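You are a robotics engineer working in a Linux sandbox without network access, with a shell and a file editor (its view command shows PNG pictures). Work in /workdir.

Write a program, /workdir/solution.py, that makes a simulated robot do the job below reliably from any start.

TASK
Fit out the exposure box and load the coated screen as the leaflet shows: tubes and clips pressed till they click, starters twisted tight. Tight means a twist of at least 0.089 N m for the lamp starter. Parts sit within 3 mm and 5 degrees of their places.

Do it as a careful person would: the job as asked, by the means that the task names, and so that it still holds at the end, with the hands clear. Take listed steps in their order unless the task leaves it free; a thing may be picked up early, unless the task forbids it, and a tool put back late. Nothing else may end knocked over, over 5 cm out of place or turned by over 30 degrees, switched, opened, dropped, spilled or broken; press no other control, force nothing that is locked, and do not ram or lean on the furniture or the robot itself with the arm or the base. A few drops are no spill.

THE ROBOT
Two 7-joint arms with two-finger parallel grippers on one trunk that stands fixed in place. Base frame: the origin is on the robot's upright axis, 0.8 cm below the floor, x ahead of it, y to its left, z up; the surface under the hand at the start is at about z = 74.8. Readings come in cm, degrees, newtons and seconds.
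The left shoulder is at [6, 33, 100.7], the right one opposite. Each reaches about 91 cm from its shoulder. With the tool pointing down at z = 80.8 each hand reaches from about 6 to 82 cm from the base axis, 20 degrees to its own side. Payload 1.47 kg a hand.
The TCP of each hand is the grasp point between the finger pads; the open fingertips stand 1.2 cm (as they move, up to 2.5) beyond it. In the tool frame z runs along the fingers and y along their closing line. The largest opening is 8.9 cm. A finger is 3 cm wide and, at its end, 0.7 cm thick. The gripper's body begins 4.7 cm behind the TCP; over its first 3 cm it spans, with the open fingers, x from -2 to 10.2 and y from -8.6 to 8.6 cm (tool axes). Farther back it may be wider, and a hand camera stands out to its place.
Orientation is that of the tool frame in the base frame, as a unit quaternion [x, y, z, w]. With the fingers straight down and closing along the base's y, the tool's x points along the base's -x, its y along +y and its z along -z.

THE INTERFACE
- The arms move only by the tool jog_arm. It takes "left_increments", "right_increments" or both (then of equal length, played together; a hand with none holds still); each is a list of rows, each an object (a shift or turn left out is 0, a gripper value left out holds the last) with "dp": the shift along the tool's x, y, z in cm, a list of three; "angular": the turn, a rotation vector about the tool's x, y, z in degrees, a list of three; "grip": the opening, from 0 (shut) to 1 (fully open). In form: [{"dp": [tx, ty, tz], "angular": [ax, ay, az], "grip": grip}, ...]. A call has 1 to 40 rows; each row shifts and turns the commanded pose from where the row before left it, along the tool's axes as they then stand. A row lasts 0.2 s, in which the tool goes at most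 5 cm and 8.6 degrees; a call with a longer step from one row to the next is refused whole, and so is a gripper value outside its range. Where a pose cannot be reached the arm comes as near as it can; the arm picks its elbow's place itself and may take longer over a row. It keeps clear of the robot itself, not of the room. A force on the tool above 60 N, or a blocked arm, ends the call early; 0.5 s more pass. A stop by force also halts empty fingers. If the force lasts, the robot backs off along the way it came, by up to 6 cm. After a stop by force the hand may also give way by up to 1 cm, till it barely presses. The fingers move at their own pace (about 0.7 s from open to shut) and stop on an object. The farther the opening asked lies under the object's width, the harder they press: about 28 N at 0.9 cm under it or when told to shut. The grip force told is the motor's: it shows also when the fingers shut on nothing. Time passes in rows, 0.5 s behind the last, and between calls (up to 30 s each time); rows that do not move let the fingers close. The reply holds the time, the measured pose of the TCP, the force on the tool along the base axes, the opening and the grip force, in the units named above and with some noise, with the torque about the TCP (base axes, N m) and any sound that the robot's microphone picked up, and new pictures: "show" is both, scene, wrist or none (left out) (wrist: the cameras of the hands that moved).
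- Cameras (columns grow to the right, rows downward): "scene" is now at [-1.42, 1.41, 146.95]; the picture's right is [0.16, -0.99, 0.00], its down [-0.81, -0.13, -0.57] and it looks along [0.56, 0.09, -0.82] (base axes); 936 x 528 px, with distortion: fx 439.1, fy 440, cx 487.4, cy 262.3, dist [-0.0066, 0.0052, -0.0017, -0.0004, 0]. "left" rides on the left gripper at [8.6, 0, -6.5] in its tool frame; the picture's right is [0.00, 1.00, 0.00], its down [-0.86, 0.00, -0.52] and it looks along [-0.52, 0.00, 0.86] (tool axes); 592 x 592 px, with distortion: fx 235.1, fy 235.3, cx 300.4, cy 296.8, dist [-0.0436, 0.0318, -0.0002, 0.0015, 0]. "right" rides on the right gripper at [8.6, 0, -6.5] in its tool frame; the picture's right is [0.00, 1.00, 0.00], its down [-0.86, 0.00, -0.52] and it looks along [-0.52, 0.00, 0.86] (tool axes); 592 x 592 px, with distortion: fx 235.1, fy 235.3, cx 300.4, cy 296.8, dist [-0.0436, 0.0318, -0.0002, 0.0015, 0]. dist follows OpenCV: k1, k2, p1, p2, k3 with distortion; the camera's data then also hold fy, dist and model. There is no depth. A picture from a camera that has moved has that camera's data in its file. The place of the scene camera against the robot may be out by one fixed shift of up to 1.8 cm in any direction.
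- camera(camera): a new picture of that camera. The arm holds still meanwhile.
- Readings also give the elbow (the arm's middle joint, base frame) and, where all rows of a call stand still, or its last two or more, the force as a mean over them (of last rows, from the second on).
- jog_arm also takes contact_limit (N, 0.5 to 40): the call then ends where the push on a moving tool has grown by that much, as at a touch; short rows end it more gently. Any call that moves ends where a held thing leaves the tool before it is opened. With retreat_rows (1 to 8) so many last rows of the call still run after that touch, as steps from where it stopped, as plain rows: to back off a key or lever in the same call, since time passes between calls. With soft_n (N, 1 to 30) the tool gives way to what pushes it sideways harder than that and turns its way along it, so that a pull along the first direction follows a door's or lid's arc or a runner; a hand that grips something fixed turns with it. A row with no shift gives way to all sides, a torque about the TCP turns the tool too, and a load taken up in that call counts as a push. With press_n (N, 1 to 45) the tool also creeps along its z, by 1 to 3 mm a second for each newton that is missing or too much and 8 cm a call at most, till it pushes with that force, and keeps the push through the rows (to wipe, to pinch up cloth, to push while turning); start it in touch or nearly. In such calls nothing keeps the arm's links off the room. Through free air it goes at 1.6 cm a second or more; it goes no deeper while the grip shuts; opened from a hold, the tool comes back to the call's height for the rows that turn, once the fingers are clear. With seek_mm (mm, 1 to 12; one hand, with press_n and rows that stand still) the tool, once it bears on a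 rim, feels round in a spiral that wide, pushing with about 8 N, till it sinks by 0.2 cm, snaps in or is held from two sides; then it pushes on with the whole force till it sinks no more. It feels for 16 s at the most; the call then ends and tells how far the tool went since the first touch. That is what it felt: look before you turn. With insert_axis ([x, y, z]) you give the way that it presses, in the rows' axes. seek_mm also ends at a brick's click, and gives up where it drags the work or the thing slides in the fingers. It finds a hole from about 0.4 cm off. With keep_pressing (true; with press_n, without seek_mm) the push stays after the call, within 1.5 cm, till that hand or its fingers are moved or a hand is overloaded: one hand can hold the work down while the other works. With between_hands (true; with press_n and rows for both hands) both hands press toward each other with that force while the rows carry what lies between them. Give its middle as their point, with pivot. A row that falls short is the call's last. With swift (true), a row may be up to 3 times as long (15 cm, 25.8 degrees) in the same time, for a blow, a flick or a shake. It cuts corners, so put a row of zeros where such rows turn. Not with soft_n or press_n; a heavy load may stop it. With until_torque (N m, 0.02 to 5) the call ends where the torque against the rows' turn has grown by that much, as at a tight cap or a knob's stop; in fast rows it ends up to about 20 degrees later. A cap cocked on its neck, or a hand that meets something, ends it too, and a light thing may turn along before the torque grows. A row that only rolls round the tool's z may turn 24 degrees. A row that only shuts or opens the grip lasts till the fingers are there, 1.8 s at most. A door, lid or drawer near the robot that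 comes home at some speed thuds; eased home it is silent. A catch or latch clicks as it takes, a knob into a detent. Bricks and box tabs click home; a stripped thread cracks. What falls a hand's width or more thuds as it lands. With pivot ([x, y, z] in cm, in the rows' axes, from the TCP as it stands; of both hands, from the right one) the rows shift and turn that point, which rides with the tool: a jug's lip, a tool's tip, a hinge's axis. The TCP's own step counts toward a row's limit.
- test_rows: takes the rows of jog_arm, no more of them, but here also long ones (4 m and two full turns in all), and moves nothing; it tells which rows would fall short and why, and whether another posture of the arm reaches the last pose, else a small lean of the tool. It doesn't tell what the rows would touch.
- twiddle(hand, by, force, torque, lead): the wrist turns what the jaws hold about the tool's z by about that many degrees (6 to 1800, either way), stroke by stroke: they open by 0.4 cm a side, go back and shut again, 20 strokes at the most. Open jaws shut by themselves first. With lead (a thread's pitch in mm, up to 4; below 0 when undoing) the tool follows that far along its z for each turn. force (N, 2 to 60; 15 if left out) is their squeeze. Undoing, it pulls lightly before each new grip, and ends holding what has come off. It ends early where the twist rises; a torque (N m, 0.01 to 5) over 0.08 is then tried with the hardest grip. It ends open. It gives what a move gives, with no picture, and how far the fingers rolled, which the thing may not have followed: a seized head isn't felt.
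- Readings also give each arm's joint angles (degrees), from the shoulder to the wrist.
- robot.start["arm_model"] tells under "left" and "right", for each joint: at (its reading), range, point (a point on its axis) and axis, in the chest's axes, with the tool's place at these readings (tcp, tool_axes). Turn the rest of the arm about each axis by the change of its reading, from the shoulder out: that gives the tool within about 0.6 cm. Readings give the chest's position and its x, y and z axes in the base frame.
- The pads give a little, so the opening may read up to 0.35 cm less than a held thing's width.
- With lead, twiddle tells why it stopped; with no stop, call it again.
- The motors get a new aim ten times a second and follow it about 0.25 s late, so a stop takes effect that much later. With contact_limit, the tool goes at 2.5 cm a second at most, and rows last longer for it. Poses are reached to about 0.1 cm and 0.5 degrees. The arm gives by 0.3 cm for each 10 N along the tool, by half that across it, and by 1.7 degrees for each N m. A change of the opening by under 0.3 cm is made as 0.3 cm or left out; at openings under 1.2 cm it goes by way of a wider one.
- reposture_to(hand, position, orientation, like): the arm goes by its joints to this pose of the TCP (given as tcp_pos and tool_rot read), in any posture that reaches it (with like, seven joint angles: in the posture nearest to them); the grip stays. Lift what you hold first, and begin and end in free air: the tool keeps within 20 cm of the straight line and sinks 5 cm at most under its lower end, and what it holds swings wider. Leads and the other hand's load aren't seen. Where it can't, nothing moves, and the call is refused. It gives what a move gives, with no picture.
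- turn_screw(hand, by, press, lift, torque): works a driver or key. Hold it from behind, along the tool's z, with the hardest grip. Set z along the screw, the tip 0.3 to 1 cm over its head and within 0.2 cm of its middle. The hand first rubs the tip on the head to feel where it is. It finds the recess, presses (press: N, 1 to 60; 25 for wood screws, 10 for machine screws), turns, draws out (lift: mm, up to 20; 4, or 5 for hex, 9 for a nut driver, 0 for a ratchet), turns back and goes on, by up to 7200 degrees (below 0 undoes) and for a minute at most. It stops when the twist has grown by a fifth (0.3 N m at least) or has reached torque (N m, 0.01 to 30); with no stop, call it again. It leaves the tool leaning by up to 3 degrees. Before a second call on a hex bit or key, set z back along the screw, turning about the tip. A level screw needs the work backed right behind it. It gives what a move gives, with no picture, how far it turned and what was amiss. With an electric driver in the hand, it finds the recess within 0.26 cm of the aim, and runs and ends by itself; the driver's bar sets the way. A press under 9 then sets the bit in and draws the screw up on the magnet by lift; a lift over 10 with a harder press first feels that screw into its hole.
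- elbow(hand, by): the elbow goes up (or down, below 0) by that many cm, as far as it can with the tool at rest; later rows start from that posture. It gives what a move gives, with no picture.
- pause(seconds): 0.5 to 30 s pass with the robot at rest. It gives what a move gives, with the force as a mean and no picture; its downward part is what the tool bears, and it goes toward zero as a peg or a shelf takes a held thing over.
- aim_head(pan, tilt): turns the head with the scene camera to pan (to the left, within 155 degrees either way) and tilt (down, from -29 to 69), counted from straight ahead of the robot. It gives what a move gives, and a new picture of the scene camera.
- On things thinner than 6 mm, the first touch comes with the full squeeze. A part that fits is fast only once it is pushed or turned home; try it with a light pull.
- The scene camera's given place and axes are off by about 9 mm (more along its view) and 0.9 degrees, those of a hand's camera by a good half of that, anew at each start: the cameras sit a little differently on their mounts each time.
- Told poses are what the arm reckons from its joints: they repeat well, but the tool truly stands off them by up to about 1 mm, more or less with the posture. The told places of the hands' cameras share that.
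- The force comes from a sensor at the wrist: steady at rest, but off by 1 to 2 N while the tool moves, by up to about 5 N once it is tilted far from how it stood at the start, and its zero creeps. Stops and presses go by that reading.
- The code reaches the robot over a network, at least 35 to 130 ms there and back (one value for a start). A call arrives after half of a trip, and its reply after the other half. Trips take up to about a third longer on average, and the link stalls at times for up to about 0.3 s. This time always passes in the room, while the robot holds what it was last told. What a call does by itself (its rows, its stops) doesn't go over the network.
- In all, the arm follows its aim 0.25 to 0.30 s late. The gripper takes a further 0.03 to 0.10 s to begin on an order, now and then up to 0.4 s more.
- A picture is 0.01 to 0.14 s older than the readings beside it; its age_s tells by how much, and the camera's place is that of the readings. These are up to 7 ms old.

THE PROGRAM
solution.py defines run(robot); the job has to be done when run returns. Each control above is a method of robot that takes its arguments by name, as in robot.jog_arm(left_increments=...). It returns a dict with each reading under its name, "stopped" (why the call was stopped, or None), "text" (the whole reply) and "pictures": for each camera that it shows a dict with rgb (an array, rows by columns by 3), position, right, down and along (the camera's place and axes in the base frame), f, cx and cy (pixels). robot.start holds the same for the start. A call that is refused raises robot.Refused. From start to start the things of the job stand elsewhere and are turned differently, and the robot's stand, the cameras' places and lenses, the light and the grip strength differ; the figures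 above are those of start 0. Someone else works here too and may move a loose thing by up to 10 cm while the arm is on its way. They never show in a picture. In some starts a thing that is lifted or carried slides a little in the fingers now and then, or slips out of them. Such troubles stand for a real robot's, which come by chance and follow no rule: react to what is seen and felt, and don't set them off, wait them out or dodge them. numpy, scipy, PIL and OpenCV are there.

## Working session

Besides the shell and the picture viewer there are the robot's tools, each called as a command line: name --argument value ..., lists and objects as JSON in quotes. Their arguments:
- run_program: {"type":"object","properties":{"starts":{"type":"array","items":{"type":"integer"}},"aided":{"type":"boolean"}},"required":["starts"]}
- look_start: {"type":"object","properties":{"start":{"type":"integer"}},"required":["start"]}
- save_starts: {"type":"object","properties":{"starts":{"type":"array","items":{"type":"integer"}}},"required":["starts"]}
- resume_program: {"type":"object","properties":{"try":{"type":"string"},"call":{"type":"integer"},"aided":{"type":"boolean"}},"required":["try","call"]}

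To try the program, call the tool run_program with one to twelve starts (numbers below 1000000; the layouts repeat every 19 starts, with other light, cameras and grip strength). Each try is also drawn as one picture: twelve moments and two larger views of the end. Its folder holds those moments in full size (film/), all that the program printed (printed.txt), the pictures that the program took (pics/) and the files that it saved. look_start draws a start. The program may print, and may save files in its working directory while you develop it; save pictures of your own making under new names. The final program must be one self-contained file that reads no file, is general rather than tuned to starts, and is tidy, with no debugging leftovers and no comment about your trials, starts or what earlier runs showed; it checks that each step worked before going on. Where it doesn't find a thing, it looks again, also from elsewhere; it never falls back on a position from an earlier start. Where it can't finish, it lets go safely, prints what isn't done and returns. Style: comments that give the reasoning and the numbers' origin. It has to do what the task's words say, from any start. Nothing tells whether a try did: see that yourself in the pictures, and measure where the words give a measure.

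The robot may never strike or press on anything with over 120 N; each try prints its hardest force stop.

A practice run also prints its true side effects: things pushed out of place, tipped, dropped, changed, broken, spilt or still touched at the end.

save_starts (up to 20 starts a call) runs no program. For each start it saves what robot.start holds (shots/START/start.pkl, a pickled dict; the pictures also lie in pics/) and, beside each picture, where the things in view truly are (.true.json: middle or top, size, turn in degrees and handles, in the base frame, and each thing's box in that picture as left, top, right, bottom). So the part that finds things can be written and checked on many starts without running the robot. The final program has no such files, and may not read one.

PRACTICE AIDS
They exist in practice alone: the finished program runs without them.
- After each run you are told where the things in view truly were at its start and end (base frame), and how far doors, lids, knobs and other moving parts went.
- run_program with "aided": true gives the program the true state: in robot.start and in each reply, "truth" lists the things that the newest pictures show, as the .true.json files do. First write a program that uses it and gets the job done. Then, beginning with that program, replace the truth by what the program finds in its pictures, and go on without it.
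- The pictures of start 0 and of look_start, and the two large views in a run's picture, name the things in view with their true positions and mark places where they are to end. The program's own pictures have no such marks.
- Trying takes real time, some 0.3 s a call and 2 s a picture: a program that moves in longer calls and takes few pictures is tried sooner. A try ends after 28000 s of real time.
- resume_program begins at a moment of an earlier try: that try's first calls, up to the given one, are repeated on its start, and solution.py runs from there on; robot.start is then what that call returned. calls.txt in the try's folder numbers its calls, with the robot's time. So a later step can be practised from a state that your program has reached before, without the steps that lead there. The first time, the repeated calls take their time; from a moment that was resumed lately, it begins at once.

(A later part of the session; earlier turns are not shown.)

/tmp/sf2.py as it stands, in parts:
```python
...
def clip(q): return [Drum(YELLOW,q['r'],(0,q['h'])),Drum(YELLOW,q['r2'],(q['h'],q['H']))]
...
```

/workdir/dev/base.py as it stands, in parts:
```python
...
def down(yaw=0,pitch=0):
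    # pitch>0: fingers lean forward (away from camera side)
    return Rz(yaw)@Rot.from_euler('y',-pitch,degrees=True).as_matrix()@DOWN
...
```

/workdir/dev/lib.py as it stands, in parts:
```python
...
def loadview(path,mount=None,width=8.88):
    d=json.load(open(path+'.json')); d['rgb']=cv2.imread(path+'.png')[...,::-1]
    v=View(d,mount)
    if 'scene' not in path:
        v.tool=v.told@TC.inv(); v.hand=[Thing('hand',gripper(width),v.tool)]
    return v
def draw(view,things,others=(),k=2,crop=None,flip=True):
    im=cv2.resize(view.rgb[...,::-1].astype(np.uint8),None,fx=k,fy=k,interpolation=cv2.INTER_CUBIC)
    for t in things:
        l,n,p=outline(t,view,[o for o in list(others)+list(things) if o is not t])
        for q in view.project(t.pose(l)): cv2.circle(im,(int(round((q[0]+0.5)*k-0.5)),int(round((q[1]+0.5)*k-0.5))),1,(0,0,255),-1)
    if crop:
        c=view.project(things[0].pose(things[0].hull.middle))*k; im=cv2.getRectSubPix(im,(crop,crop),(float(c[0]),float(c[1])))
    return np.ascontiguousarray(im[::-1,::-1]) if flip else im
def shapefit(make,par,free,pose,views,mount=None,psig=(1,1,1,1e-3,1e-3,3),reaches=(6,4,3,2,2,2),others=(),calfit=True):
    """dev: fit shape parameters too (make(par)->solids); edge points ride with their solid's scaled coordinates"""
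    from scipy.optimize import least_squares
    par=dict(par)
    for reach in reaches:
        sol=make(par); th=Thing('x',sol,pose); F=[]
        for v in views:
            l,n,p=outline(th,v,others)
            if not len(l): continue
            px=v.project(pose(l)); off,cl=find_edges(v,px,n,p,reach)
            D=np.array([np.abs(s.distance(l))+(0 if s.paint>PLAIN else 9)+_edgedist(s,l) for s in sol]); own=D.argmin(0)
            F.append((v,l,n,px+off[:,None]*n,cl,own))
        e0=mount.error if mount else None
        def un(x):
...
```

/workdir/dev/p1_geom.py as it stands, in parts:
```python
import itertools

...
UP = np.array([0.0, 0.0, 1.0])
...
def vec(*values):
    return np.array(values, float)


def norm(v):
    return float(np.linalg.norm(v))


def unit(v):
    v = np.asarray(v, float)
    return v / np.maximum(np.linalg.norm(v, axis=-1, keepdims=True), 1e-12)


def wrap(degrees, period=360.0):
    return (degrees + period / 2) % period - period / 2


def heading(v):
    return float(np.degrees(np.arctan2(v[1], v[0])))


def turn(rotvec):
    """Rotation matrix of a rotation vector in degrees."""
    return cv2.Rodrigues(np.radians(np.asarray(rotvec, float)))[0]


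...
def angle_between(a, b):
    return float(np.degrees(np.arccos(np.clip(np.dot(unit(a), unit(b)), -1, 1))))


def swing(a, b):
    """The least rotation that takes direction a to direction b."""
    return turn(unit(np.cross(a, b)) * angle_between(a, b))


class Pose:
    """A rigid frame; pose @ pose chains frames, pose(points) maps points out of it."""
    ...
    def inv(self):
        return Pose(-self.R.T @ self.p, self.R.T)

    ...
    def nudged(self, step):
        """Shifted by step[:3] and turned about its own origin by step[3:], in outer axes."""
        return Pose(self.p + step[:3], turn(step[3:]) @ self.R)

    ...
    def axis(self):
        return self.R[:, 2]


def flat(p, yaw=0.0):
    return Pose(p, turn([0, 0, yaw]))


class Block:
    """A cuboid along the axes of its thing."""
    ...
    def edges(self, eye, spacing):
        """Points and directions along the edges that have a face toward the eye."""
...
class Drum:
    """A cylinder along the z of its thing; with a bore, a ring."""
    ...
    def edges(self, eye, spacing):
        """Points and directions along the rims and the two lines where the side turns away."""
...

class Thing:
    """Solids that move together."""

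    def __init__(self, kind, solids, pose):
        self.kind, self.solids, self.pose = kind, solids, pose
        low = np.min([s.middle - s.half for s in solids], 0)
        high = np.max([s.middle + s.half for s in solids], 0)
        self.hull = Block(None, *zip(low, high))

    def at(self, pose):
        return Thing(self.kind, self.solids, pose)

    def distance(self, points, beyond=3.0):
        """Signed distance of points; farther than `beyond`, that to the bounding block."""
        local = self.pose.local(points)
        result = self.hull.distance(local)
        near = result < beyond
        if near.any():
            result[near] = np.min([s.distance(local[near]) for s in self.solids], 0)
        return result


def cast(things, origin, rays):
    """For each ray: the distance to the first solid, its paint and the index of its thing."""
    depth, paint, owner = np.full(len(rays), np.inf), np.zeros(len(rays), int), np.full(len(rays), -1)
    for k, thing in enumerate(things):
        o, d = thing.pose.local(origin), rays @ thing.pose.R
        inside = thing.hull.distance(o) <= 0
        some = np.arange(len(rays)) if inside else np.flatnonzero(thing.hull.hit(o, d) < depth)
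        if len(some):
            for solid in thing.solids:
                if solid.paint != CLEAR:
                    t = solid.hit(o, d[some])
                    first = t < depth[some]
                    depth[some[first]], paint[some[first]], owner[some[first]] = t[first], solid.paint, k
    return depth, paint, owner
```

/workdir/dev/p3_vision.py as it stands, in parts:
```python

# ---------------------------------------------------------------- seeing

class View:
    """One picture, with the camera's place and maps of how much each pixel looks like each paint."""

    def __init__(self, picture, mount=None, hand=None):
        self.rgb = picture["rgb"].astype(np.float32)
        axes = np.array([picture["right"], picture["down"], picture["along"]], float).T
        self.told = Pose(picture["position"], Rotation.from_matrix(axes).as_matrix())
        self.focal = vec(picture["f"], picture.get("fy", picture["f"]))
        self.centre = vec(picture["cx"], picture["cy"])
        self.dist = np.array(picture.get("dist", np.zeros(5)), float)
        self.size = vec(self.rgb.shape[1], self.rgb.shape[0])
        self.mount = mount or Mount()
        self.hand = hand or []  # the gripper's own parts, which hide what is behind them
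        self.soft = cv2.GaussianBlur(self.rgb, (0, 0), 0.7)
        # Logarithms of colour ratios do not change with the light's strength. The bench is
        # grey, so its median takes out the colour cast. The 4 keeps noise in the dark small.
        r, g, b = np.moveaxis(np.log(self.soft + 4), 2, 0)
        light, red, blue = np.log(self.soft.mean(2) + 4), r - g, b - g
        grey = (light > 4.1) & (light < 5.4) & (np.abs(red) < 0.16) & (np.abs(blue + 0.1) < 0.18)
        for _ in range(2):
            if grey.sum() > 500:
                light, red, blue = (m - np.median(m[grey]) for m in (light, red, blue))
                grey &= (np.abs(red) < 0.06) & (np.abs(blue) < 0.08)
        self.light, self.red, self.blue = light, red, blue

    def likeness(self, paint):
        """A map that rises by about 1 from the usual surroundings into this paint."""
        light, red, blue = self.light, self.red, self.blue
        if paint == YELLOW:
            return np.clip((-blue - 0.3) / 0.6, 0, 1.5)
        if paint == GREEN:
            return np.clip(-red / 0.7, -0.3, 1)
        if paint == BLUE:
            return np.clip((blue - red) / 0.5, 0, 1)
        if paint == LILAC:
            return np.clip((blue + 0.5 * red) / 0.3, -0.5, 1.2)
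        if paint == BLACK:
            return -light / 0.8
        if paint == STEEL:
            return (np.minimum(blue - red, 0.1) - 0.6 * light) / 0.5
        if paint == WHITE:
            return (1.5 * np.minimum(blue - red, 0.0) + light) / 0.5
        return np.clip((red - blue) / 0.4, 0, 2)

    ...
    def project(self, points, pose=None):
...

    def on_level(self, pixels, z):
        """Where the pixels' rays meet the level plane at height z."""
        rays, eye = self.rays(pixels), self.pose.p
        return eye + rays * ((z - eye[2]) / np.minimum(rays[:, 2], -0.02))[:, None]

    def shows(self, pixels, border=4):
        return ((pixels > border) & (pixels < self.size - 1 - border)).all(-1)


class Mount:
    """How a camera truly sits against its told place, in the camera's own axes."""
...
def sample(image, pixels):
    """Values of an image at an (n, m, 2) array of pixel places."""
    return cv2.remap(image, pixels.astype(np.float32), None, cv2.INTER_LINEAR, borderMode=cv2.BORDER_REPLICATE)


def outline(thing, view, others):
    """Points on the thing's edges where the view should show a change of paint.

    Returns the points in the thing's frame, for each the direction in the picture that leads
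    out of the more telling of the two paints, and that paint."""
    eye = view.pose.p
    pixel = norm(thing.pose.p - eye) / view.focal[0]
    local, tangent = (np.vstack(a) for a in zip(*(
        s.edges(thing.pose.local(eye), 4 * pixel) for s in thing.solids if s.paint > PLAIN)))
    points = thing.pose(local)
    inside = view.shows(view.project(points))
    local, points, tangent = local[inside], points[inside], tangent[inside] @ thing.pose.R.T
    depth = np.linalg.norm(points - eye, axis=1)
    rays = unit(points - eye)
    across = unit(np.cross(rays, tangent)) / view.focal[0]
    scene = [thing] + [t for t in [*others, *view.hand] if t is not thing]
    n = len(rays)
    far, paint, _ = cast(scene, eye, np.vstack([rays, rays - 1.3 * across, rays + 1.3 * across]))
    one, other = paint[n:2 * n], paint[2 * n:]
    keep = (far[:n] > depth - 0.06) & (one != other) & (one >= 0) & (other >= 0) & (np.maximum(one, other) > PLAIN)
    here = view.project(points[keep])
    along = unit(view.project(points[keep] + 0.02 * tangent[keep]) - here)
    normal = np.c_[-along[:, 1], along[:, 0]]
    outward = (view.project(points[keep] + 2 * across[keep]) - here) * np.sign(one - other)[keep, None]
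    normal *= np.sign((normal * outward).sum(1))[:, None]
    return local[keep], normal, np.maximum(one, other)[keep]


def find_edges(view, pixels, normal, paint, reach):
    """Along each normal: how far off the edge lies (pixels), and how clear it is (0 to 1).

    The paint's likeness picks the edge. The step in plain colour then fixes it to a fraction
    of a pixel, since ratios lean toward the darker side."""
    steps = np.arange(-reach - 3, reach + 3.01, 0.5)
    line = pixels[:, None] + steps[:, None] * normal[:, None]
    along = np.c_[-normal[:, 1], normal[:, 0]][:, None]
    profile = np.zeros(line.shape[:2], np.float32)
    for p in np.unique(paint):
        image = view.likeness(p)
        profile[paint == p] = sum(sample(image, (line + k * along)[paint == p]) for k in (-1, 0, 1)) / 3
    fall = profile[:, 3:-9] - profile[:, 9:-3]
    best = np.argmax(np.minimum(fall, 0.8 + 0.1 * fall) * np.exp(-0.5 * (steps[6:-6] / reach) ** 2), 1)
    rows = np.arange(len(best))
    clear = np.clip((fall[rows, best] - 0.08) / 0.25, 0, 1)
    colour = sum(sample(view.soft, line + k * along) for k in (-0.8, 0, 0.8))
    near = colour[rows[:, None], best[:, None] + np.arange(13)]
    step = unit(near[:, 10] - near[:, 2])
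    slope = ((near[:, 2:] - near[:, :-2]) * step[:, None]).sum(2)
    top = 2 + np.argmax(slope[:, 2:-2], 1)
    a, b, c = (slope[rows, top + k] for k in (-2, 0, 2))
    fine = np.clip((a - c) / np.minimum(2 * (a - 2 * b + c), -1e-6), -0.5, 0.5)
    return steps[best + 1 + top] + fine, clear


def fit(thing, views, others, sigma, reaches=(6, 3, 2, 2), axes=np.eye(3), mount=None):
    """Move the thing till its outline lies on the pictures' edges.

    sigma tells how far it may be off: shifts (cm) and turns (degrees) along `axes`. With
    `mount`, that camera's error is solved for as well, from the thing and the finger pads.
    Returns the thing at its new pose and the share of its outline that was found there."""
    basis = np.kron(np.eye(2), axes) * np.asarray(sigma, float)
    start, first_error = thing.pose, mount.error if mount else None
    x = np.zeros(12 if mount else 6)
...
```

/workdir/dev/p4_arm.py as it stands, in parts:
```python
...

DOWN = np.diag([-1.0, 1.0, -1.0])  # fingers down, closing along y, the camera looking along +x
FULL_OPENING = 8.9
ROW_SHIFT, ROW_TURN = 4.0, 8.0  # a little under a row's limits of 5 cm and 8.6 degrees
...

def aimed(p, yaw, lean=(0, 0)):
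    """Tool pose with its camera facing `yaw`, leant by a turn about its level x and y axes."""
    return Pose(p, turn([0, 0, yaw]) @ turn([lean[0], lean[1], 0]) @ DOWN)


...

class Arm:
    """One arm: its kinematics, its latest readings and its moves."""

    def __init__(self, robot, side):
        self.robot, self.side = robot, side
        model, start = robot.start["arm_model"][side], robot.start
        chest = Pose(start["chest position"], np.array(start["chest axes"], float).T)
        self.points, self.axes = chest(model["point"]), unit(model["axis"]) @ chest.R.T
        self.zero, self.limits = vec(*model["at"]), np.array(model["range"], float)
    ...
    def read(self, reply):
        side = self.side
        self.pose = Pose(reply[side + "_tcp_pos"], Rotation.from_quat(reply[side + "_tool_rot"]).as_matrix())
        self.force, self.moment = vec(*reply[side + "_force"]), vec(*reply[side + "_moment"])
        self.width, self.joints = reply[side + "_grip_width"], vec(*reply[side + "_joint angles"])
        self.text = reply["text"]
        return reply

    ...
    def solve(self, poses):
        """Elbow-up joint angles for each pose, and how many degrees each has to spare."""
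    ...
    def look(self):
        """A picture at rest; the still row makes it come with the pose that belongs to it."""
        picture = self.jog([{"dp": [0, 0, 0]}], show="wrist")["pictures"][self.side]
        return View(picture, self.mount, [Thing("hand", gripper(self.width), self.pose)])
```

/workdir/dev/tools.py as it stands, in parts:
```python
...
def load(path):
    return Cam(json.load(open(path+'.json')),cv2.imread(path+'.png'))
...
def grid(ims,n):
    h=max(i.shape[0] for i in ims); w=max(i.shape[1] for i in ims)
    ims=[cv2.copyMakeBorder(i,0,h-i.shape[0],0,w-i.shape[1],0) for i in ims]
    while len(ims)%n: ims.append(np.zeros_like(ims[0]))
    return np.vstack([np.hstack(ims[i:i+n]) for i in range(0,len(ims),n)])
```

View /workdir/tmp/a.png

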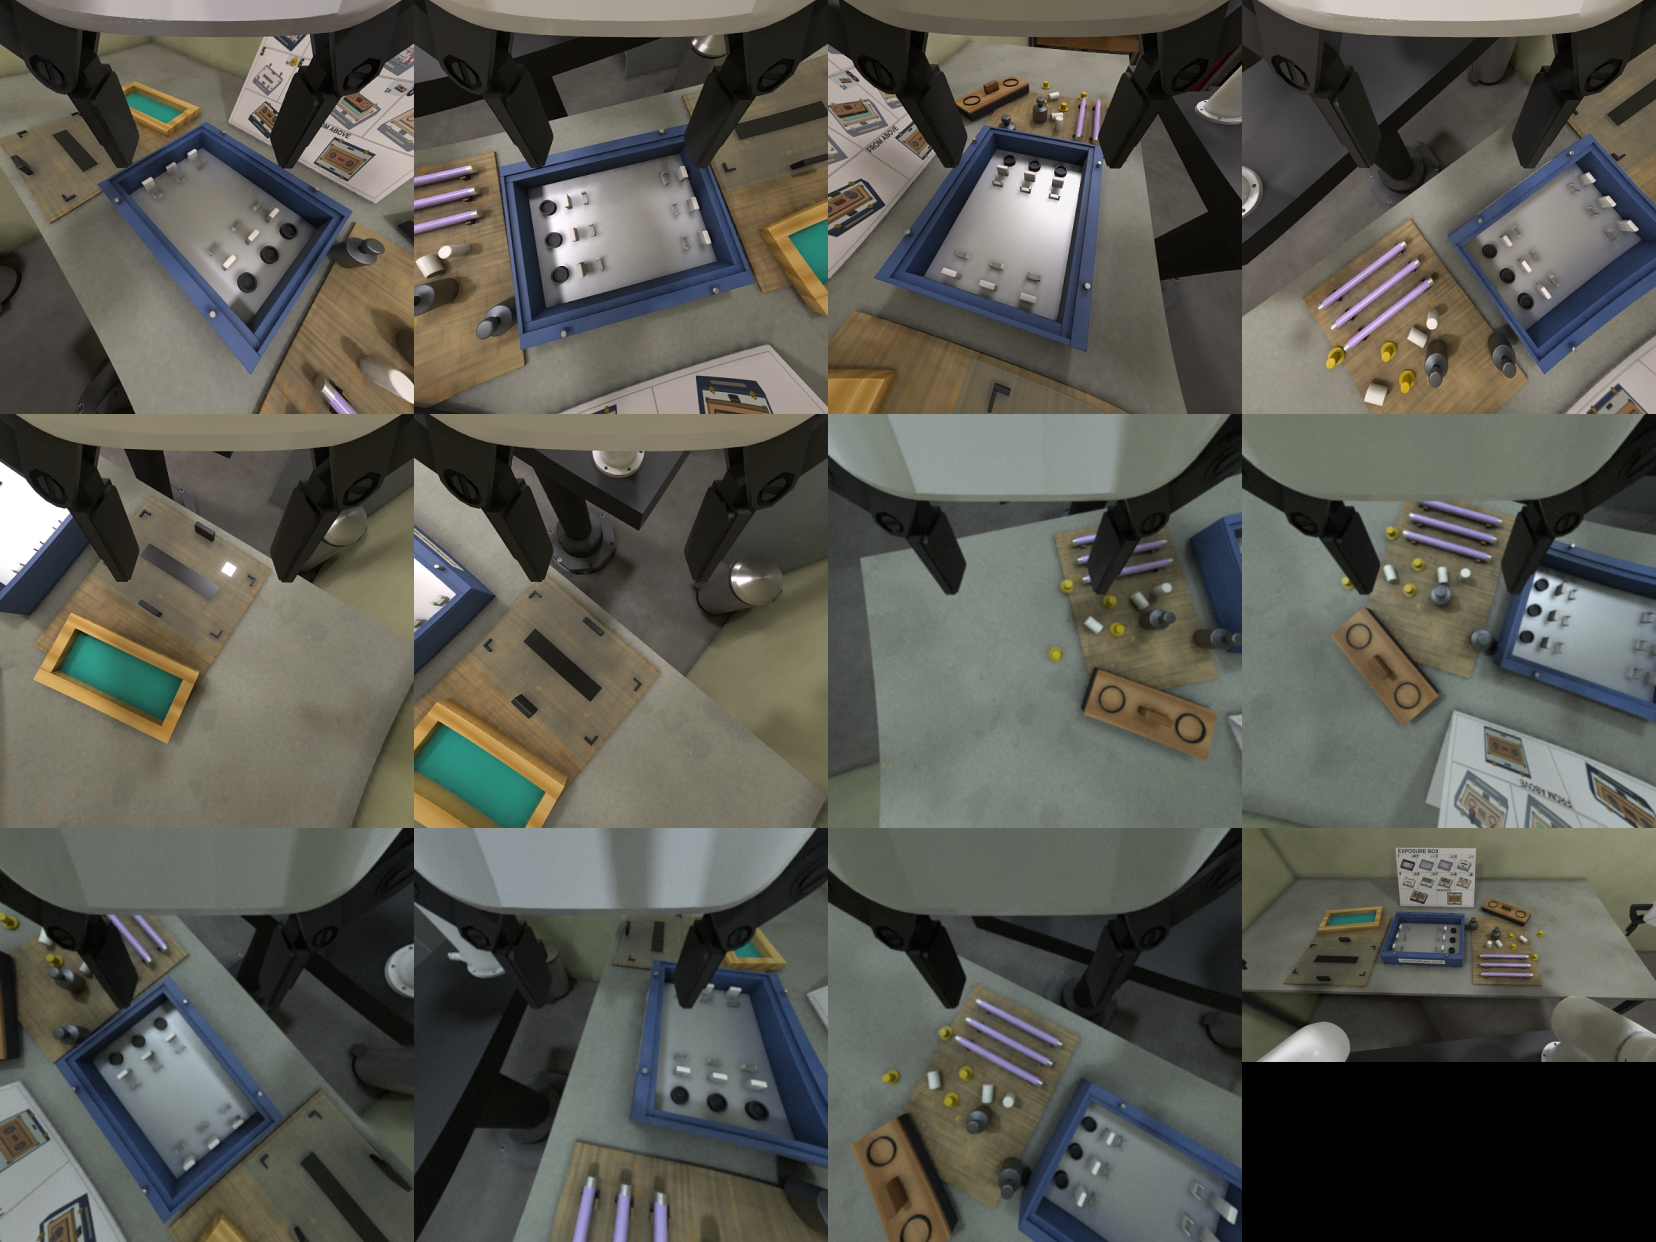

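```bash
cd /workdir
cat > /tmp/v.py <<'E'
import sys; sys.path.insert(0,'dev')
from lib import *
ims=[]
for s,f in ((32,'009_left'),(32,'015_left'),(31,'015_left'),(35,'015_left')):
    LOG,T=pickle.load(open(f'data/{s}/log.pkl','rb'))
    fs=sorted(g for g in glob.glob(f'data/{s}/*.png') if '000_' not in g and 'scene' not in g)
    t=[t for t in T if t['name']=='lamp tube'][1]
    for g in (fs[3],fs[9]):
        v=loadview(g[:-4]); c=v.project(vec(*t['centre'])+[0,5,0])
        ims.append(cv2.resize(cv2.getRectSubPix(v.rgb[...,::-1].astype(np.uint8),(150,150),(float(c[0]),float(min(c[1],517)))),None,fx=2.4,fy=2.4,interpolation=cv2.INTER_CUBIC))
cv2.imwrite('tmp/a.png',grid(ims,4)); print(T[0],T[9])
E
python3 /tmp/v.py
```

```text
{'name': 'exposure box', 'centre': [46.4, 29.3, 77.5], 'size': [35.0, 28.0, 7.8], 'yaw': -3.0, 'tilt': 0, 'foot_top_z': [73.6, 81.4]} {'name': 'lamp starter', 'centre': [49.9, 4.8, 76.0], 'size': [2.1, 2.1, 3.6], 'yaw': 96.0, 'tilt': 0, 'foot_top_z': [74.2, 77.8]}
```

View /workdir/tmp/a.png

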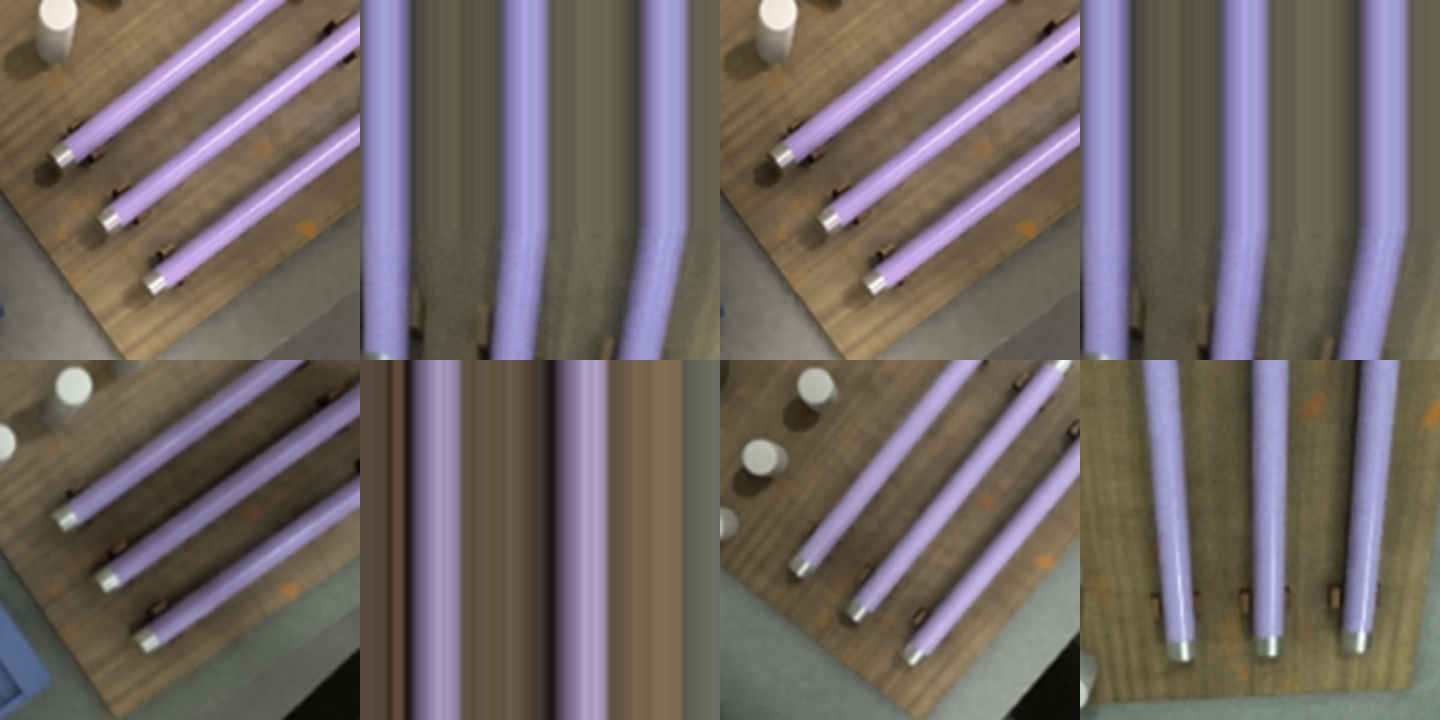

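```bash
cd /workdir/dev; python3 - <<'E'
s=open('p1_geom.py').read()
s=s.replace('''def flat(p, yaw=0.0):
    return Pose(p, turn([0, 0, yaw]))
''','''def flat(p=(0, 0, 0), yaw=0.0):
    return Pose(p, turn([0, 0, yaw]))


def lying(p=(0, 0, 0)):
    """The frame of a round thing on its side: its z along x, its x down."""
    return Pose(p, turn([0, 90, 0]))


def aimed(p, yaw, lean=(0, 0)):
    """Tool pose, fingers down, with its camera facing `yaw`, leant about its level x and y axes.

    A positive lean about y brings the camera's side of the hand up."""
    return Pose(p, turn([0, 0, yaw]) @ turn([lean[0], lean[1], 0]) @ np.diag([-1.0, 1.0, -1.0]))


def yaw_and_lean(pose):
    """The inverse of aimed()."""
    lean = swing(-UP, pose.axis)
    yaw = heading(turn(-lean) @ -pose.R[:, 0])
    return yaw, (turn([0, 0, -yaw]) @ lean)[:2]
''')
s=s.replace('''    """The least rotation that takes direction a to direction b."""
    return turn(unit(np.cross(a, b)) * angle_between(a, b))''','''    """The least turn that takes direction a to direction b."""
    return unit(np.cross(a, b)) * angle_between(a, b)''')
a=s.index('class Thing:'); b=s.index('def cast(')
s=s[:a]+'''class Thing:
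    """Solids that move together."""

    def __init__(self, solids, pose, kind=None):
        self.solids, self.pose, self.kind = solids, pose, kind
        low = np.min([s.middle - s.half for s in solids], 0)
        high = np.max([s.middle + s.half for s in solids], 0)
        self.hull = Block(None, *zip(low, high))

    def at(self, pose):
        twin = copy.copy(self)
        twin.pose = pose
        return twin

    def distance(self, points, beyond=3.0):
        """Signed distance of points; farther than `beyond`, that to the bounding block."""
        local = self.pose.local(points)
        result = self.hull.distance(local)
        near = result < beyond
        if near.any():
            local = local[near]
            result[near] = np.min([s.distance(local) for s in self.solids], 0)
        return result


'''+s[b:]
s=s.replace('import itertools','import copy\nimport itertools')
open('p1_geom.py','w').write(s)
s=open('p4_arm.py').read()
a=s.index('def aimed('); b=s.index('class Arm:')
s=s[:a]+s[b:]
s=s.replace('''DOWN = np.diag([-1.0, 1.0, -1.0])  # fingers down, closing along y, the camera looking along +x
''','').replace('Thing("hand", gripper','Thing(gripper')
open('p4_arm.py','w').write(s)
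s=open('lib.py').read()
s=s.replace("Thing('hand',gripper","Thing(gripper").replace("Thing('x',sol","Thing(sol")
s+='''
def survey_views(s):
    LOG,T=pickle.load(open(_d+f'/../data/{s}/log.pkl','rb'))
    fs=sorted(g[:-4] for g in glob.glob(_d+f'/../data/{s}/*.png') if '000_' not in g)
    M={'left':Mount(),'right':Mount()}; V={'left':[],'right':[]}
    for f in fs[1:]:
        side=f.split('_')[-1]; V[side].append(loadview(f,M[side]))
    return loadview(fs[0]),V,T
'''
open('lib.py','w').write(s)
E
cat > p2_models.py <<'E'


# ---------------------------------------------------------------- the parts
# All sizes are in cm, as measured on the parts with the hands' cameras and fingers.

# Paints, the more telling ones last. HIDES only covers things; CLEAR is seen through.
CLEAR, HIDES, UNKNOWN, PLAIN, WOOD, WHITE, STEEL, BLACK, LILAC, BLUE, GREEN, YELLOW = range(-2, 10)
BOARD = 0.6  # the parts are laid out on boards this thick, or beside them on the bench
SIDES = (-1, 1)


def both(half, middle=0.0):
    return middle - half, middle + half


def frame(paint, outer, inner, z):
    """Four bars round an opening; outer and inner are half sizes."""
    return [bar for k in SIDES for bar in (Block(paint, both(outer[0]), (k * inner[1], k * outer[1]), z),
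                                           Block(paint, (k * inner[0], k * outer[0]), both(inner[1]), z))]


def tip_length(width):
    """How far the fingertips stand beyond the TCP: they swing on links of 5.5 cm."""
    return float(np.sqrt(5.5 ** 2 - (width / 2 - 0.9) ** 2) - 3.0)


def gripper(width):
    """The gripper's parts in the tool frame. The pads show sharply in the hand's own camera."""
    tip = tip_length(width)
    solids = [Block(HIDES, both(2.2), both(5.2), (-16, -5.0))]
    for side in SIDES:
        for paint, half, y, z in ((BLACK, 1.5, (0.04, 0.78), (-3.8, -0.12)), (HIDES, 1.3, (0.7, 1.3), (-3.9, -0.8)),
                                  (HIDES, 1.55, (0.2, 1.6), (-5.0, -3.7)), (HIDES, 1.6, (0.2, 2.1), (-7.5, -3.9)),
                                  (HIDES, 0.8, (1.0, 4.15), (-9.5, -4.4))):
            solids.append(Block(paint, both(half), side * (width / 2 + vec(*y)), tip + vec(*z)))
    return solids


class Hold:
    """A way to hold a part: the tool's pose in the part's frame, and the width between the pads."""

    def __init__(self, tool, width, cost):
        self.tool, self.width, self.cost = tool, width, cost


def pinch(point, width, yaw=0.0, lean=0.0, cost=0.0, level=Pose()):
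    """The hold whose fingers reach down to `point`, which is given in the frame `level`.

    Leaning fingers pinch nearer to their low corner, which covers more of the part."""
    R = aimed(point, yaw, (0, lean)).R
    off = -np.clip(lean / 25, -0.8, 0.8)
    tip = vec(*point) + UP * (1.5 - abs(off)) * np.sin(np.radians(abs(lean)))
    return Hold(level @ Pose(tip - R @ vec(off, 0, tip_length(width)), R), width, cost + abs(lean) / 12)


class Kind:
    """A sort of thing.

    rests: its poses on a level surface. period: the turn about its z after which it looks the
    same (0 if it is round). cell: the grid it is searched on, about half its smallest plain
    feature. seats: where it belongs, in the box's frame."""

    def __init__(self, name, solids, period, cell, rests=(Pose(),), seats=(), holds=()):
        self.name, self.solids, self.period, self.cell = name, solids, period, cell
        self.rests, self.seats, self.holds = rests, seats, holds

    def at(self, pose):
        return Thing(self.solids, pose, self)


# The box's frame: on the bench under its middle, x toward the end with the sockets.
LANES = (-6.2, 0.0, 6.2)
STUDS = [(j * 11.0, k * 13.1) for j in SIDES for k in SIDES]
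BOX = Kind("exposure box", [
    Block(PLAIN, both(15.8), both(11.0), (0, 1.6)),
    *frame(BLUE, (17.5, 14.0), (17.0, 12.2), (0, 6.7)), *frame(BLUE, (17.0, 12.2), (15.8, 11.0), (1.6, 6.15)),
    *(Drum(WHITE, 0.33, (6.7, 7.8), stud) for stud in STUDS),
    *(Drum(BLACK, 1.44, (1.6, 2.6), (12.2, y)) for y in LANES),
    *(Block(HIDES, both(0.4, x), both(1.1, y), (1.6, top))
      for y in LANES for x, top in ((8.2, 4.2), (-14.2, 4.2), (5.0, 3.1), (-11.0, 3.1)))], 360, 1.0)

# An A3 sheet that leans back on a stand; it only matters as a thing to keep clear of.
LEAFLET = Kind("leaflet", [Block(WHITE, (0, 30.5), both(21.0), (-0.3, 0))], 360, 1.5,
               rests=[Pose([0, 0, 0.3], turn([0, -60, 0]))])

TUBE = Kind("lamp tube", [Drum(LILAC, 0.78, both(9.6)), Drum(PLAIN, 0.7, both(10.6))], 0, 0.5,
            rests=[lying([0, 0, 1.3])], seats=[lying([-3.0, y, 3.1]) for y in LANES],
            holds=[pinch((0, 0, low), 1.6, 0, lean, cost, lying().inv())
                   for low, cost in ((-0.9, 0), (-0.5, 1)) for lean in (0, 15, 30)])

# A starter's z points from its foot to its top. It goes into its socket held from above.
STARTER = Kind("lamp starter", [Drum(WHITE, 1.05, both(1.8))], 0, 0.35,
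               rests=[flat([0, 0, 1.8]), lying([0, 0, 1.05])], seats=[flat([12.2, y, 3.9]) for y in LANES],
               holds=[pinch((0, 0, -0.2), 2.1, 0, lean) for lean in (0, 12, 24, -12, -24)])

PANE = Kind("acrylic pane", [
    Block(CLEAR, both(16.8), both(12.0), (0, 0.5)), Block(BLACK, both(9.77), both(1.9), (0.5, 0.52)),
    *(Block(BLACK, both(2.45), both(0.6, k * 10.6), (0.5, 3.1)) for k in SIDES),
    *(Block(BLACK, j * vec(*x), k * vec(*y), (0.5, 0.85)) for j in SIDES for k in SIDES
      for x, y in (((15.15, 15.65), (6.0, 8.15)), ((13.5, 15.15), (7.65, 8.15))))], 180, 0.6,
    seats=[flat([0, 0, 6.2])],
    holds=[pinch((0, 10.6, 0.8), 1.2, yaw, lean) for yaw in (0, 180) for lean in (0, 15, 30)])

SCREEN = Kind("coated screen", [Block(GREEN, both(12.5), both(5.0), (0, 0.1)),
                                *frame(WOOD, (15.0, 7.5), (12.5, 5.0), (0, 2.2))], 180, 0.8,
              seats=[flat([0, 0, 6.7])],
              holds=[pinch((x, y, 0.5), 2.5, along + back, lean, cost)
                     for x, y, along, cost in ((0, 6.25, 0, 0), (0, 6.25, 0, 0), (7, 6.25, 0, 1.5), (-7, 6.25, 0, 1.5),
                                               (13.75, 0, 90, 0.5), (13.75, 2.2, 90, 1), (13.75, -2.2, 90, 1))[1:]
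                     for back in (0, 180) for lean in (0, 15, 30, 42)])

PAD = Kind("pressure pad", [
    Block(BLACK, both(12.25), both(4.75), (0, 2.65)), Block(WOOD, both(12.25), both(4.75), (2.65, 3.0)),
    Block(WOOD, both(2.5), both(0.8), (3.0, 5.6)),
    *(Drum(BLACK, 2.72, (3.0, 3.3), (k * 8.0, 0), bore=2.33) for k in SIDES)], 180, 0.4,
    seats=[flat([0, 0, 6.87])],
    holds=[pinch((0, 0, 3.5), width, yaw, lean, cost)
           for width, yaw, cost in ((1.6, 0, 0), (5.0, 90, 1)) for lean in (0, 15, 28, 40, 52)])

CLIP = Kind("pane clip", [Drum(YELLOW, 1.6, (0, 0.3)), Drum(YELLOW, 0.88, (0.3, 1.9))], 0, 0.4,
            seats=[flat([*stud, 6.72]) for stud in STUDS],
            holds=[pinch((0, 0, 0.5), 1.8, 0, lean) for lean in (0, 12, 24, 36)])

WEIGHT = Kind("steel weight", [Drum(STEEL, 2.2, (0, 3.8)), Drum(STEEL, 0.6, (3.8, 5.0)), Drum(STEEL, 1.2, (5.0, 6.25))],
              0, 0.5, seats=[flat([k * 8.0, 0, 9.85]) for k in SIDES],
              holds=[pinch((0, 0, 4.25), 2.4, 0, lean) for lean in (0, 12, 24, 36)])
E
python3 - <<'E'
s=open('p2_models.py').read()
s=s.replace("((0, 6.25, 0, 0), (0, 6.25, 0, 0), (7","((0, 6.25, 0, 0), (7").replace("-2.2, 90, 1))[1:]","-2.2, 90, 1))")
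open('p2_models.py','w').write(s)
s=open('p3_vision.py').read()
s=s.replace('''# ---------------------------------------------------------------- seeing
''','''# ---------------------------------------------------------------- seeing

MOUNT_SIGMA = vec(0.4, 0.4, 0.4, 0.6, 0.6, 0.6)  # how far a hand's camera may sit off, in cm and degrees

''')
s=s.replace('''    def on_level(self, pixels, z):
        """Where the pixels' rays meet the level plane at height z."""
        rays, eye = self.rays(pixels), self.pose.p
        return eye + rays * ((z - eye[2]) / np.minimum(rays[:, 2], -0.02))[:, None]

''','''    def depths(self, things):
        """How far every eighth pixel sees before one of the things, or the hand, is in the way."""
        grid = np.mgrid[4:self.size[0]:8, 4:self.size[1]:8].T
        depth = cast([*self.hand, *things], self.pose.p, self.rays(grid))[0].reshape(grid.shape[:2])
        return cv2.erode(np.minimum(depth, 1e3).astype(np.float32), np.ones((2, 2)))

''')
a=s.index('def outline('); b=s.index('def find_edges(')
s=s[:a]+'''def borders(thing, eye, grain, scene):
    """Points on the thing's edges where the paint changes, for an eye that resolves `grain` radians.

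    Returns the points, their tangents, the way out of the more telling paint, and that paint."""
    spacing = 4 * grain * norm(thing.pose.p - eye)
    local, tangent = (np.vstack(a) for a in zip(*(
        s.edges(thing.pose.local(eye), spacing) for s in thing.solids if s.paint > PLAIN)))
    points, tangent = thing.pose(local), tangent @ thing.pose.R.T
    rays = unit(points - eye)
    across = unit(np.cross(rays, tangent))
    far, paint, _ = cast(scene, eye, np.vstack([rays, rays - 1.3 * grain * across, rays + 1.3 * grain * across]))
    _, one, other = paint.reshape(3, -1)
    keep = (far[:len(rays)] > np.linalg.norm(points - eye, axis=1) - 0.06) & (one != other)
    keep &= (np.minimum(one, other) >= UNKNOWN) & (np.maximum(one, other) > PLAIN)
    return [a[keep] for a in (points, tangent, across * np.sign(one - other)[:, None], np.maximum(one, other))]


def outline(thing, view, others):
    """The borders in a view: points in the thing's frame, their outward normals in the picture, paints."""
    points, tangent, out, paint = borders(thing, view.pose.p, 1 / view.focal[0], {thing, *others, *view.hand})
    here = view.project(points)
    along = unit(view.project(points + 0.02 * tangent) - here)
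    normal = np.c_[-along[:, 1], along[:, 0]]
    normal *= np.sign((normal * (view.project(points + 0.02 * out) - here)).sum(1))[:, None]
    shown = view.shows(here)
    return thing.pose.local(points[shown]), normal[shown], paint[shown]


'''+s[b:]
a=s.index('def fit(')
s=s[:a]+'''def fit(thing, views, others, sigma, reaches=(6, 3, 2, 2), axes=np.eye(3), riders=(), mount=None):
    """Move the thing, and its riders with it, till the outline lies on the pictures' edges.

    sigma tells how far it may be off: shifts (cm) and turns (degrees) along `axes`. With
    `mount`, that camera's error is solved for as well, from the thing and the finger pads.
    Returns the thing's new pose and the share of its outline that was found there."""
    basis = np.kron(np.eye(2), axes) * np.asarray(sigma, float)
    others = [t for t in others if t is not thing and t not in riders]
    first_error = mount.error if mount else None
    x = np.zeros(12 if mount else 6)
    pose, share = thing.pose, 0.0

    def poses(x):
        return thing.pose.nudged(basis @ x[:6]), first_error.nudged(MOUNT_SIGMA * x[6:]) if mount else None

    def misses(x):
        moved, error = poses(x)
        return np.concatenate([((v.project(points if fixed else moved(points), v.told @ error if v.mount is mount else None)
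                                 - edge) * normal).sum(1) for v, fixed, points, normal, edge, _ in found])

    for reach in reaches:
        group = [t.at(pose @ thing.pose.inv() @ t.pose) for t in (thing, *riders)]
        found = []
        for view in views:
            for seen in group + (view.hand if view.mount is mount else []):
                fixed = seen not in group
                local, normal, paint = outline(seen, view, [] if fixed else others + group)
                if len(local):
                    points = seen.pose(local)
                    pixels = view.project(points)
                    off, clear = find_edges(view, pixels, normal, paint, reach)
                    found.append((view, fixed, points if fixed else pose.local(points), normal,
                                  pixels + off[:, None] * normal, clear))
        if sum(len(f[2]) for f in found) < 8:
            return pose, 0.0
        clear = np.concatenate([f[5] for f in found])
        miss = misses(x)
        slopes = np.array([misses(x + 1e-3 * e) - miss for e in np.eye(len(x))]).T / 1e-3
        step = np.zeros(len(x))
        for scale in (0.7, 0.5, 0.35, 0.25, 0.25):  # false edges lose their weight bit by bit
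            weight = clear / (1 + ((miss + slopes @ step) / (scale * reach)) ** 2) ** 2
            step = -np.linalg.solve(slopes.T @ (slopes * weight[:, None]) + np.eye(len(x)),
                                    slopes.T @ (weight * miss) + x)
        x += step
        share = float(np.mean(clear * (np.abs(miss + slopes @ step) < 1.0)))
        pose, error = poses(x)
        if mount:
            mount.error = error
    return pose, share


def level_maps(views, depths, paints, grid, z):
    """For each paint, a map of the level plane at height z: its mean likeness over the views."""
    points = np.dstack([grid, np.full(grid.shape[:2], z)])
    total, count = {paint: 0.0 for paint in paints}, 0.0
    for view, depth in zip(views, depths):
        pixels = view.project(points)
        limit = cv2.remap(depth, (pixels / 8 - 0.5).astype(np.float32), None, cv2.INTER_NEAREST)
        seen = view.shows(pixels) & (np.linalg.norm(points - view.pose.p, axis=2) < limit)
        count = count + seen
        for paint in paints:
            total[paint] = total[paint] + seen * sample(view.likeness(paint), pixels)
    return {paint: np.where(count > 0, total[paint] / (count + 0.3), np.nan).astype(np.float32) for paint in paints}


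def suggest(kind, views, known, ground, area, number):
    """The poses in an area at which a thing of this kind, resting at height `ground`, stands out most.

    Pairs of probes straddle its outline as seen from above, each at the height of its own edge.
    They are slid over the level maps at every yaw."""
    cell, depths = kind.cell, [view.depths(known) for view in views]
    grid = np.mgrid[area[0][0]:area[0][1]:cell, area[1][0]:area[1][1]:cell].transpose(1, 2, 0)
    nx, ny = grid.shape[:2]
    best, which, poses = np.zeros((nx, ny), np.float32), np.zeros((nx, ny), int), []
    for rest in kind.rests:
        model = kind.at(rest)
        points, _, out, paint = borders(model, 400 * UP, cell / 1600, [model])
        some = np.concatenate([np.random.default_rng(0).choice(np.flatnonzero(paint == p), min(n, 40), replace=False)
                               for p, n in zip(*np.unique(paint, return_counts=True))])
        points, out, paint = points[some], out[some], paint[some]
        level = np.round(points[:, 2] / cell).astype(int)
        radius = np.hypot(points[:, 0], points[:, 1]).max()
        rim = int(radius / cell) + 4
        maps = {(p, k): np.pad(m, rim, constant_values=np.nan) for k in set(level)
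                for p, m in level_maps(views, depths, set(paint[level == k]), grid, ground + k * cell).items()}
        period = kind.period or (0 if rest.axis[2] > 0.9 else 180)
        for yaw in np.arange(0, period or 1, np.degrees(cell / radius)):
            score = np.zeros((nx, ny), np.float32)
            inner, outer = (np.round(flat(yaw=yaw)(points + gap * cell * out)[:, :2] / cell).astype(int) + rim
                            for gap in (-0.6, 1.2))
            for p, k, (a, b), (c, d) in zip(paint, level, inner, outer):
                rise = maps[p, k][a:a + nx, b:b + ny] - maps[p, k][c:c + nx, d:d + ny]
                score += np.fmax(np.minimum(rise, 0.4), -0.1) / len(paint)  # no pair may outvote the rest
            which[score > best] = len(poses)
            best = np.maximum(best, score)
            poses.append(flat(yaw=yaw) @ rest)
    peaks = np.argwhere((best == cv2.dilate(best, np.ones((7, 7)))) & (best > 0))
    peaks = sorted(map(tuple, peaks), key=lambda ij: -best[ij])[:number]
    return [(poses[which[ij]].moved([*grid[ij], ground]), best[ij]) for ij in peaks]
'''
s=s.replace('''    def likeness(self, paint):
        """A map that rises by about 1 from the usual surroundings into this paint."""
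        light''','''    def likeness(self, paint):
        """A map that rises by about 1 from the usual surroundings into this paint."""
        if paint not in self.maps:
            self.maps[paint] = self.make_likeness(paint)
        return self.maps[paint]

    def make_likeness(self, paint):
        light''').replace("self.light, self.red, self.blue = light, red, blue","self.light, self.red, self.blue, self.maps = light, red, blue, {}")
open('p3_vision.py','w').write(s)
E
cat > /tmp/t1.py <<'E'
import sys,time; sys.path.insert(0,'dev')
from lib import *
AREA=((15,110),(-75,100))
ims=[]
for s in (20,23,29,30,31,32,33,34,35,36):
    sc,V,T=survey_views(s); tb=T[0]
    t0=time.time(); c=suggest(BOX,[sc],[],74.2,AREA,3); t1=time.time()
    out=[]
    for p,v in c[:2]:
      for fl in (0,180):
        q,sh=fit(BOX.at(p@flat(yaw=fl)),[sc],[],(2,2,.01,.01,.01,4)); out.append((sh,q,v))
    sh,q,v=max(out,key=lambda o:o[0]); box=BOX.at(q)
    print(s,'box',q.p-[*tb['centre'][:2],tb['foot_top_z'][0]],'%.1f'%wrap(q.yaw-tb['yaw']),[('%.2f/%.2f'%(o[2],o[0])) for o in out],'%.1fs'%(t1-t0))
    c=suggest(LEAFLET,[sc],[box],74.2,AREA,3); out=[]
    for p,v in c:
        q,sh=fit(LEAFLET.at(p),[sc],[box],(2,2,.01,.01,.01,6),(8,5,3,2)); out.append((sh,q,v))
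    sh,q,v=max(out,key=lambda o:o[0]); lf=LEAFLET.at(q)
    print('   leaflet',q.p,'%.0f'%q.yaw,[('%.2f/%.2f'%(o[2],o[0])) for o in out],'%.1fs'%(time.time()-t1))
    ims.append(draw(sc,[lf,box],k=1,crop=360,flip=False))
cv2.imwrite('tmp/a.png',grid(ims,5))
E
cd ..; python3 /tmp/t1.py
```

```text
20 box [0.17 0.83 0.9 ] -0.0 ['0.28/0.88', '0.28/0.76', '0.23/0.25', '0.23/0.11'] 0.3s
   leaflet [80.74  9.5  74.5 ] 141 ['0.28/0.08', '0.28/0.14', '0.27/0.13'] 0.4s
23 box [ 1.57  1.12 -0.6 ] 1.4 ['0.29/0.66', '0.29/0.56', '0.23/0.12', '0.23/0.08'] 0.3s
   leaflet [92.74 -2.15 74.5 ] -9 ['0.29/0.75', '0.28/0.32', '0.27/0.23'] 0.3s
29 box [ 0.71 -0.03 -0.6 ] -0.2 ['0.28/0.77', '0.28/0.68', '0.21/0.27', '0.21/0.14'] 0.3s
   leaflet [81.39 23.11 74.5 ] 9 ['0.33/0.81', '0.29/0.27', '0.27/0.26'] 0.4s
30 box [1.78 0.41 1.1 ] 0.7 ['0.30/0.46', '0.30/0.35', '0.24/0.24', '0.24/0.12'] 0.3s
   leaflet [78.42 41.   74.5 ] 22 ['0.37/0.56', '0.30/0.12', '0.28/0.26'] 0.3s
31 box [ 2.65 -0.31 -0.4 ] 0.3 ['0.29/0.33', '0.29/0.32', '0.20/0.10', '0.20/0.04'] 0.3s
   leaflet [87.57 -6.59 74.5 ] -4 ['0.32/0.60', '0.28/0.42', '0.24/0.13'] 0.3s
32 box [-0.06 -1.91  1.1 ] -0.5 ['0.30/0.65', '0.30/0.51', '0.23/0.22', '0.23/0.10'] 0.3s
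   leaflet [87.36  1.23 74.5 ] -8 ['0.29/0.33', '0.28/0.31', '0.28/0.50'] 0.3s
33 box [ 1.61  2.04 -0.3 ] -0.1 ['0.28/0.54', '0.28/0.43', '0.22/0.24', '0.22/0.10'] 0.3s
   leaflet [88.05 36.13 74.5 ] -1 ['0.34/0.55', '0.27/0.12', '0.26/0.25'] 0.3s
34 box [-0.85  0.75  1.  ] -0.2 ['0.32/0.74', '0.32/0.69', '0.21/0.18', '0.21/0.22'] 0.3s
   leaflet [83.46 10.97 74.5 ] -4 ['0.31/0.79', '0.29/0.39', '0.27/0.15'] 0.3s
35 box [-0.63 -0.36  0.6 ] 0.6 ['0.32/0.86', '0.32/0.75', '0.20/0.28', '0.20/0.27'] 0.3s
   leaflet [73.46 31.93 74.5 ] 7 ['0.30/0.76', '0.28/0.45', '0.26/0.42'] 0.3s
36 box [ 1.41 -1.33  1.  ] -0.2 ['0.31/0.41', '0.31/0.40', '0.21/0.12', '0.21/0.11'] 0.3s
   leaflet [80.06 25.1  74.5 ] 16 ['0.32/0.72', '0.26/0.38', '0.25/0.22'] 0.4s
```

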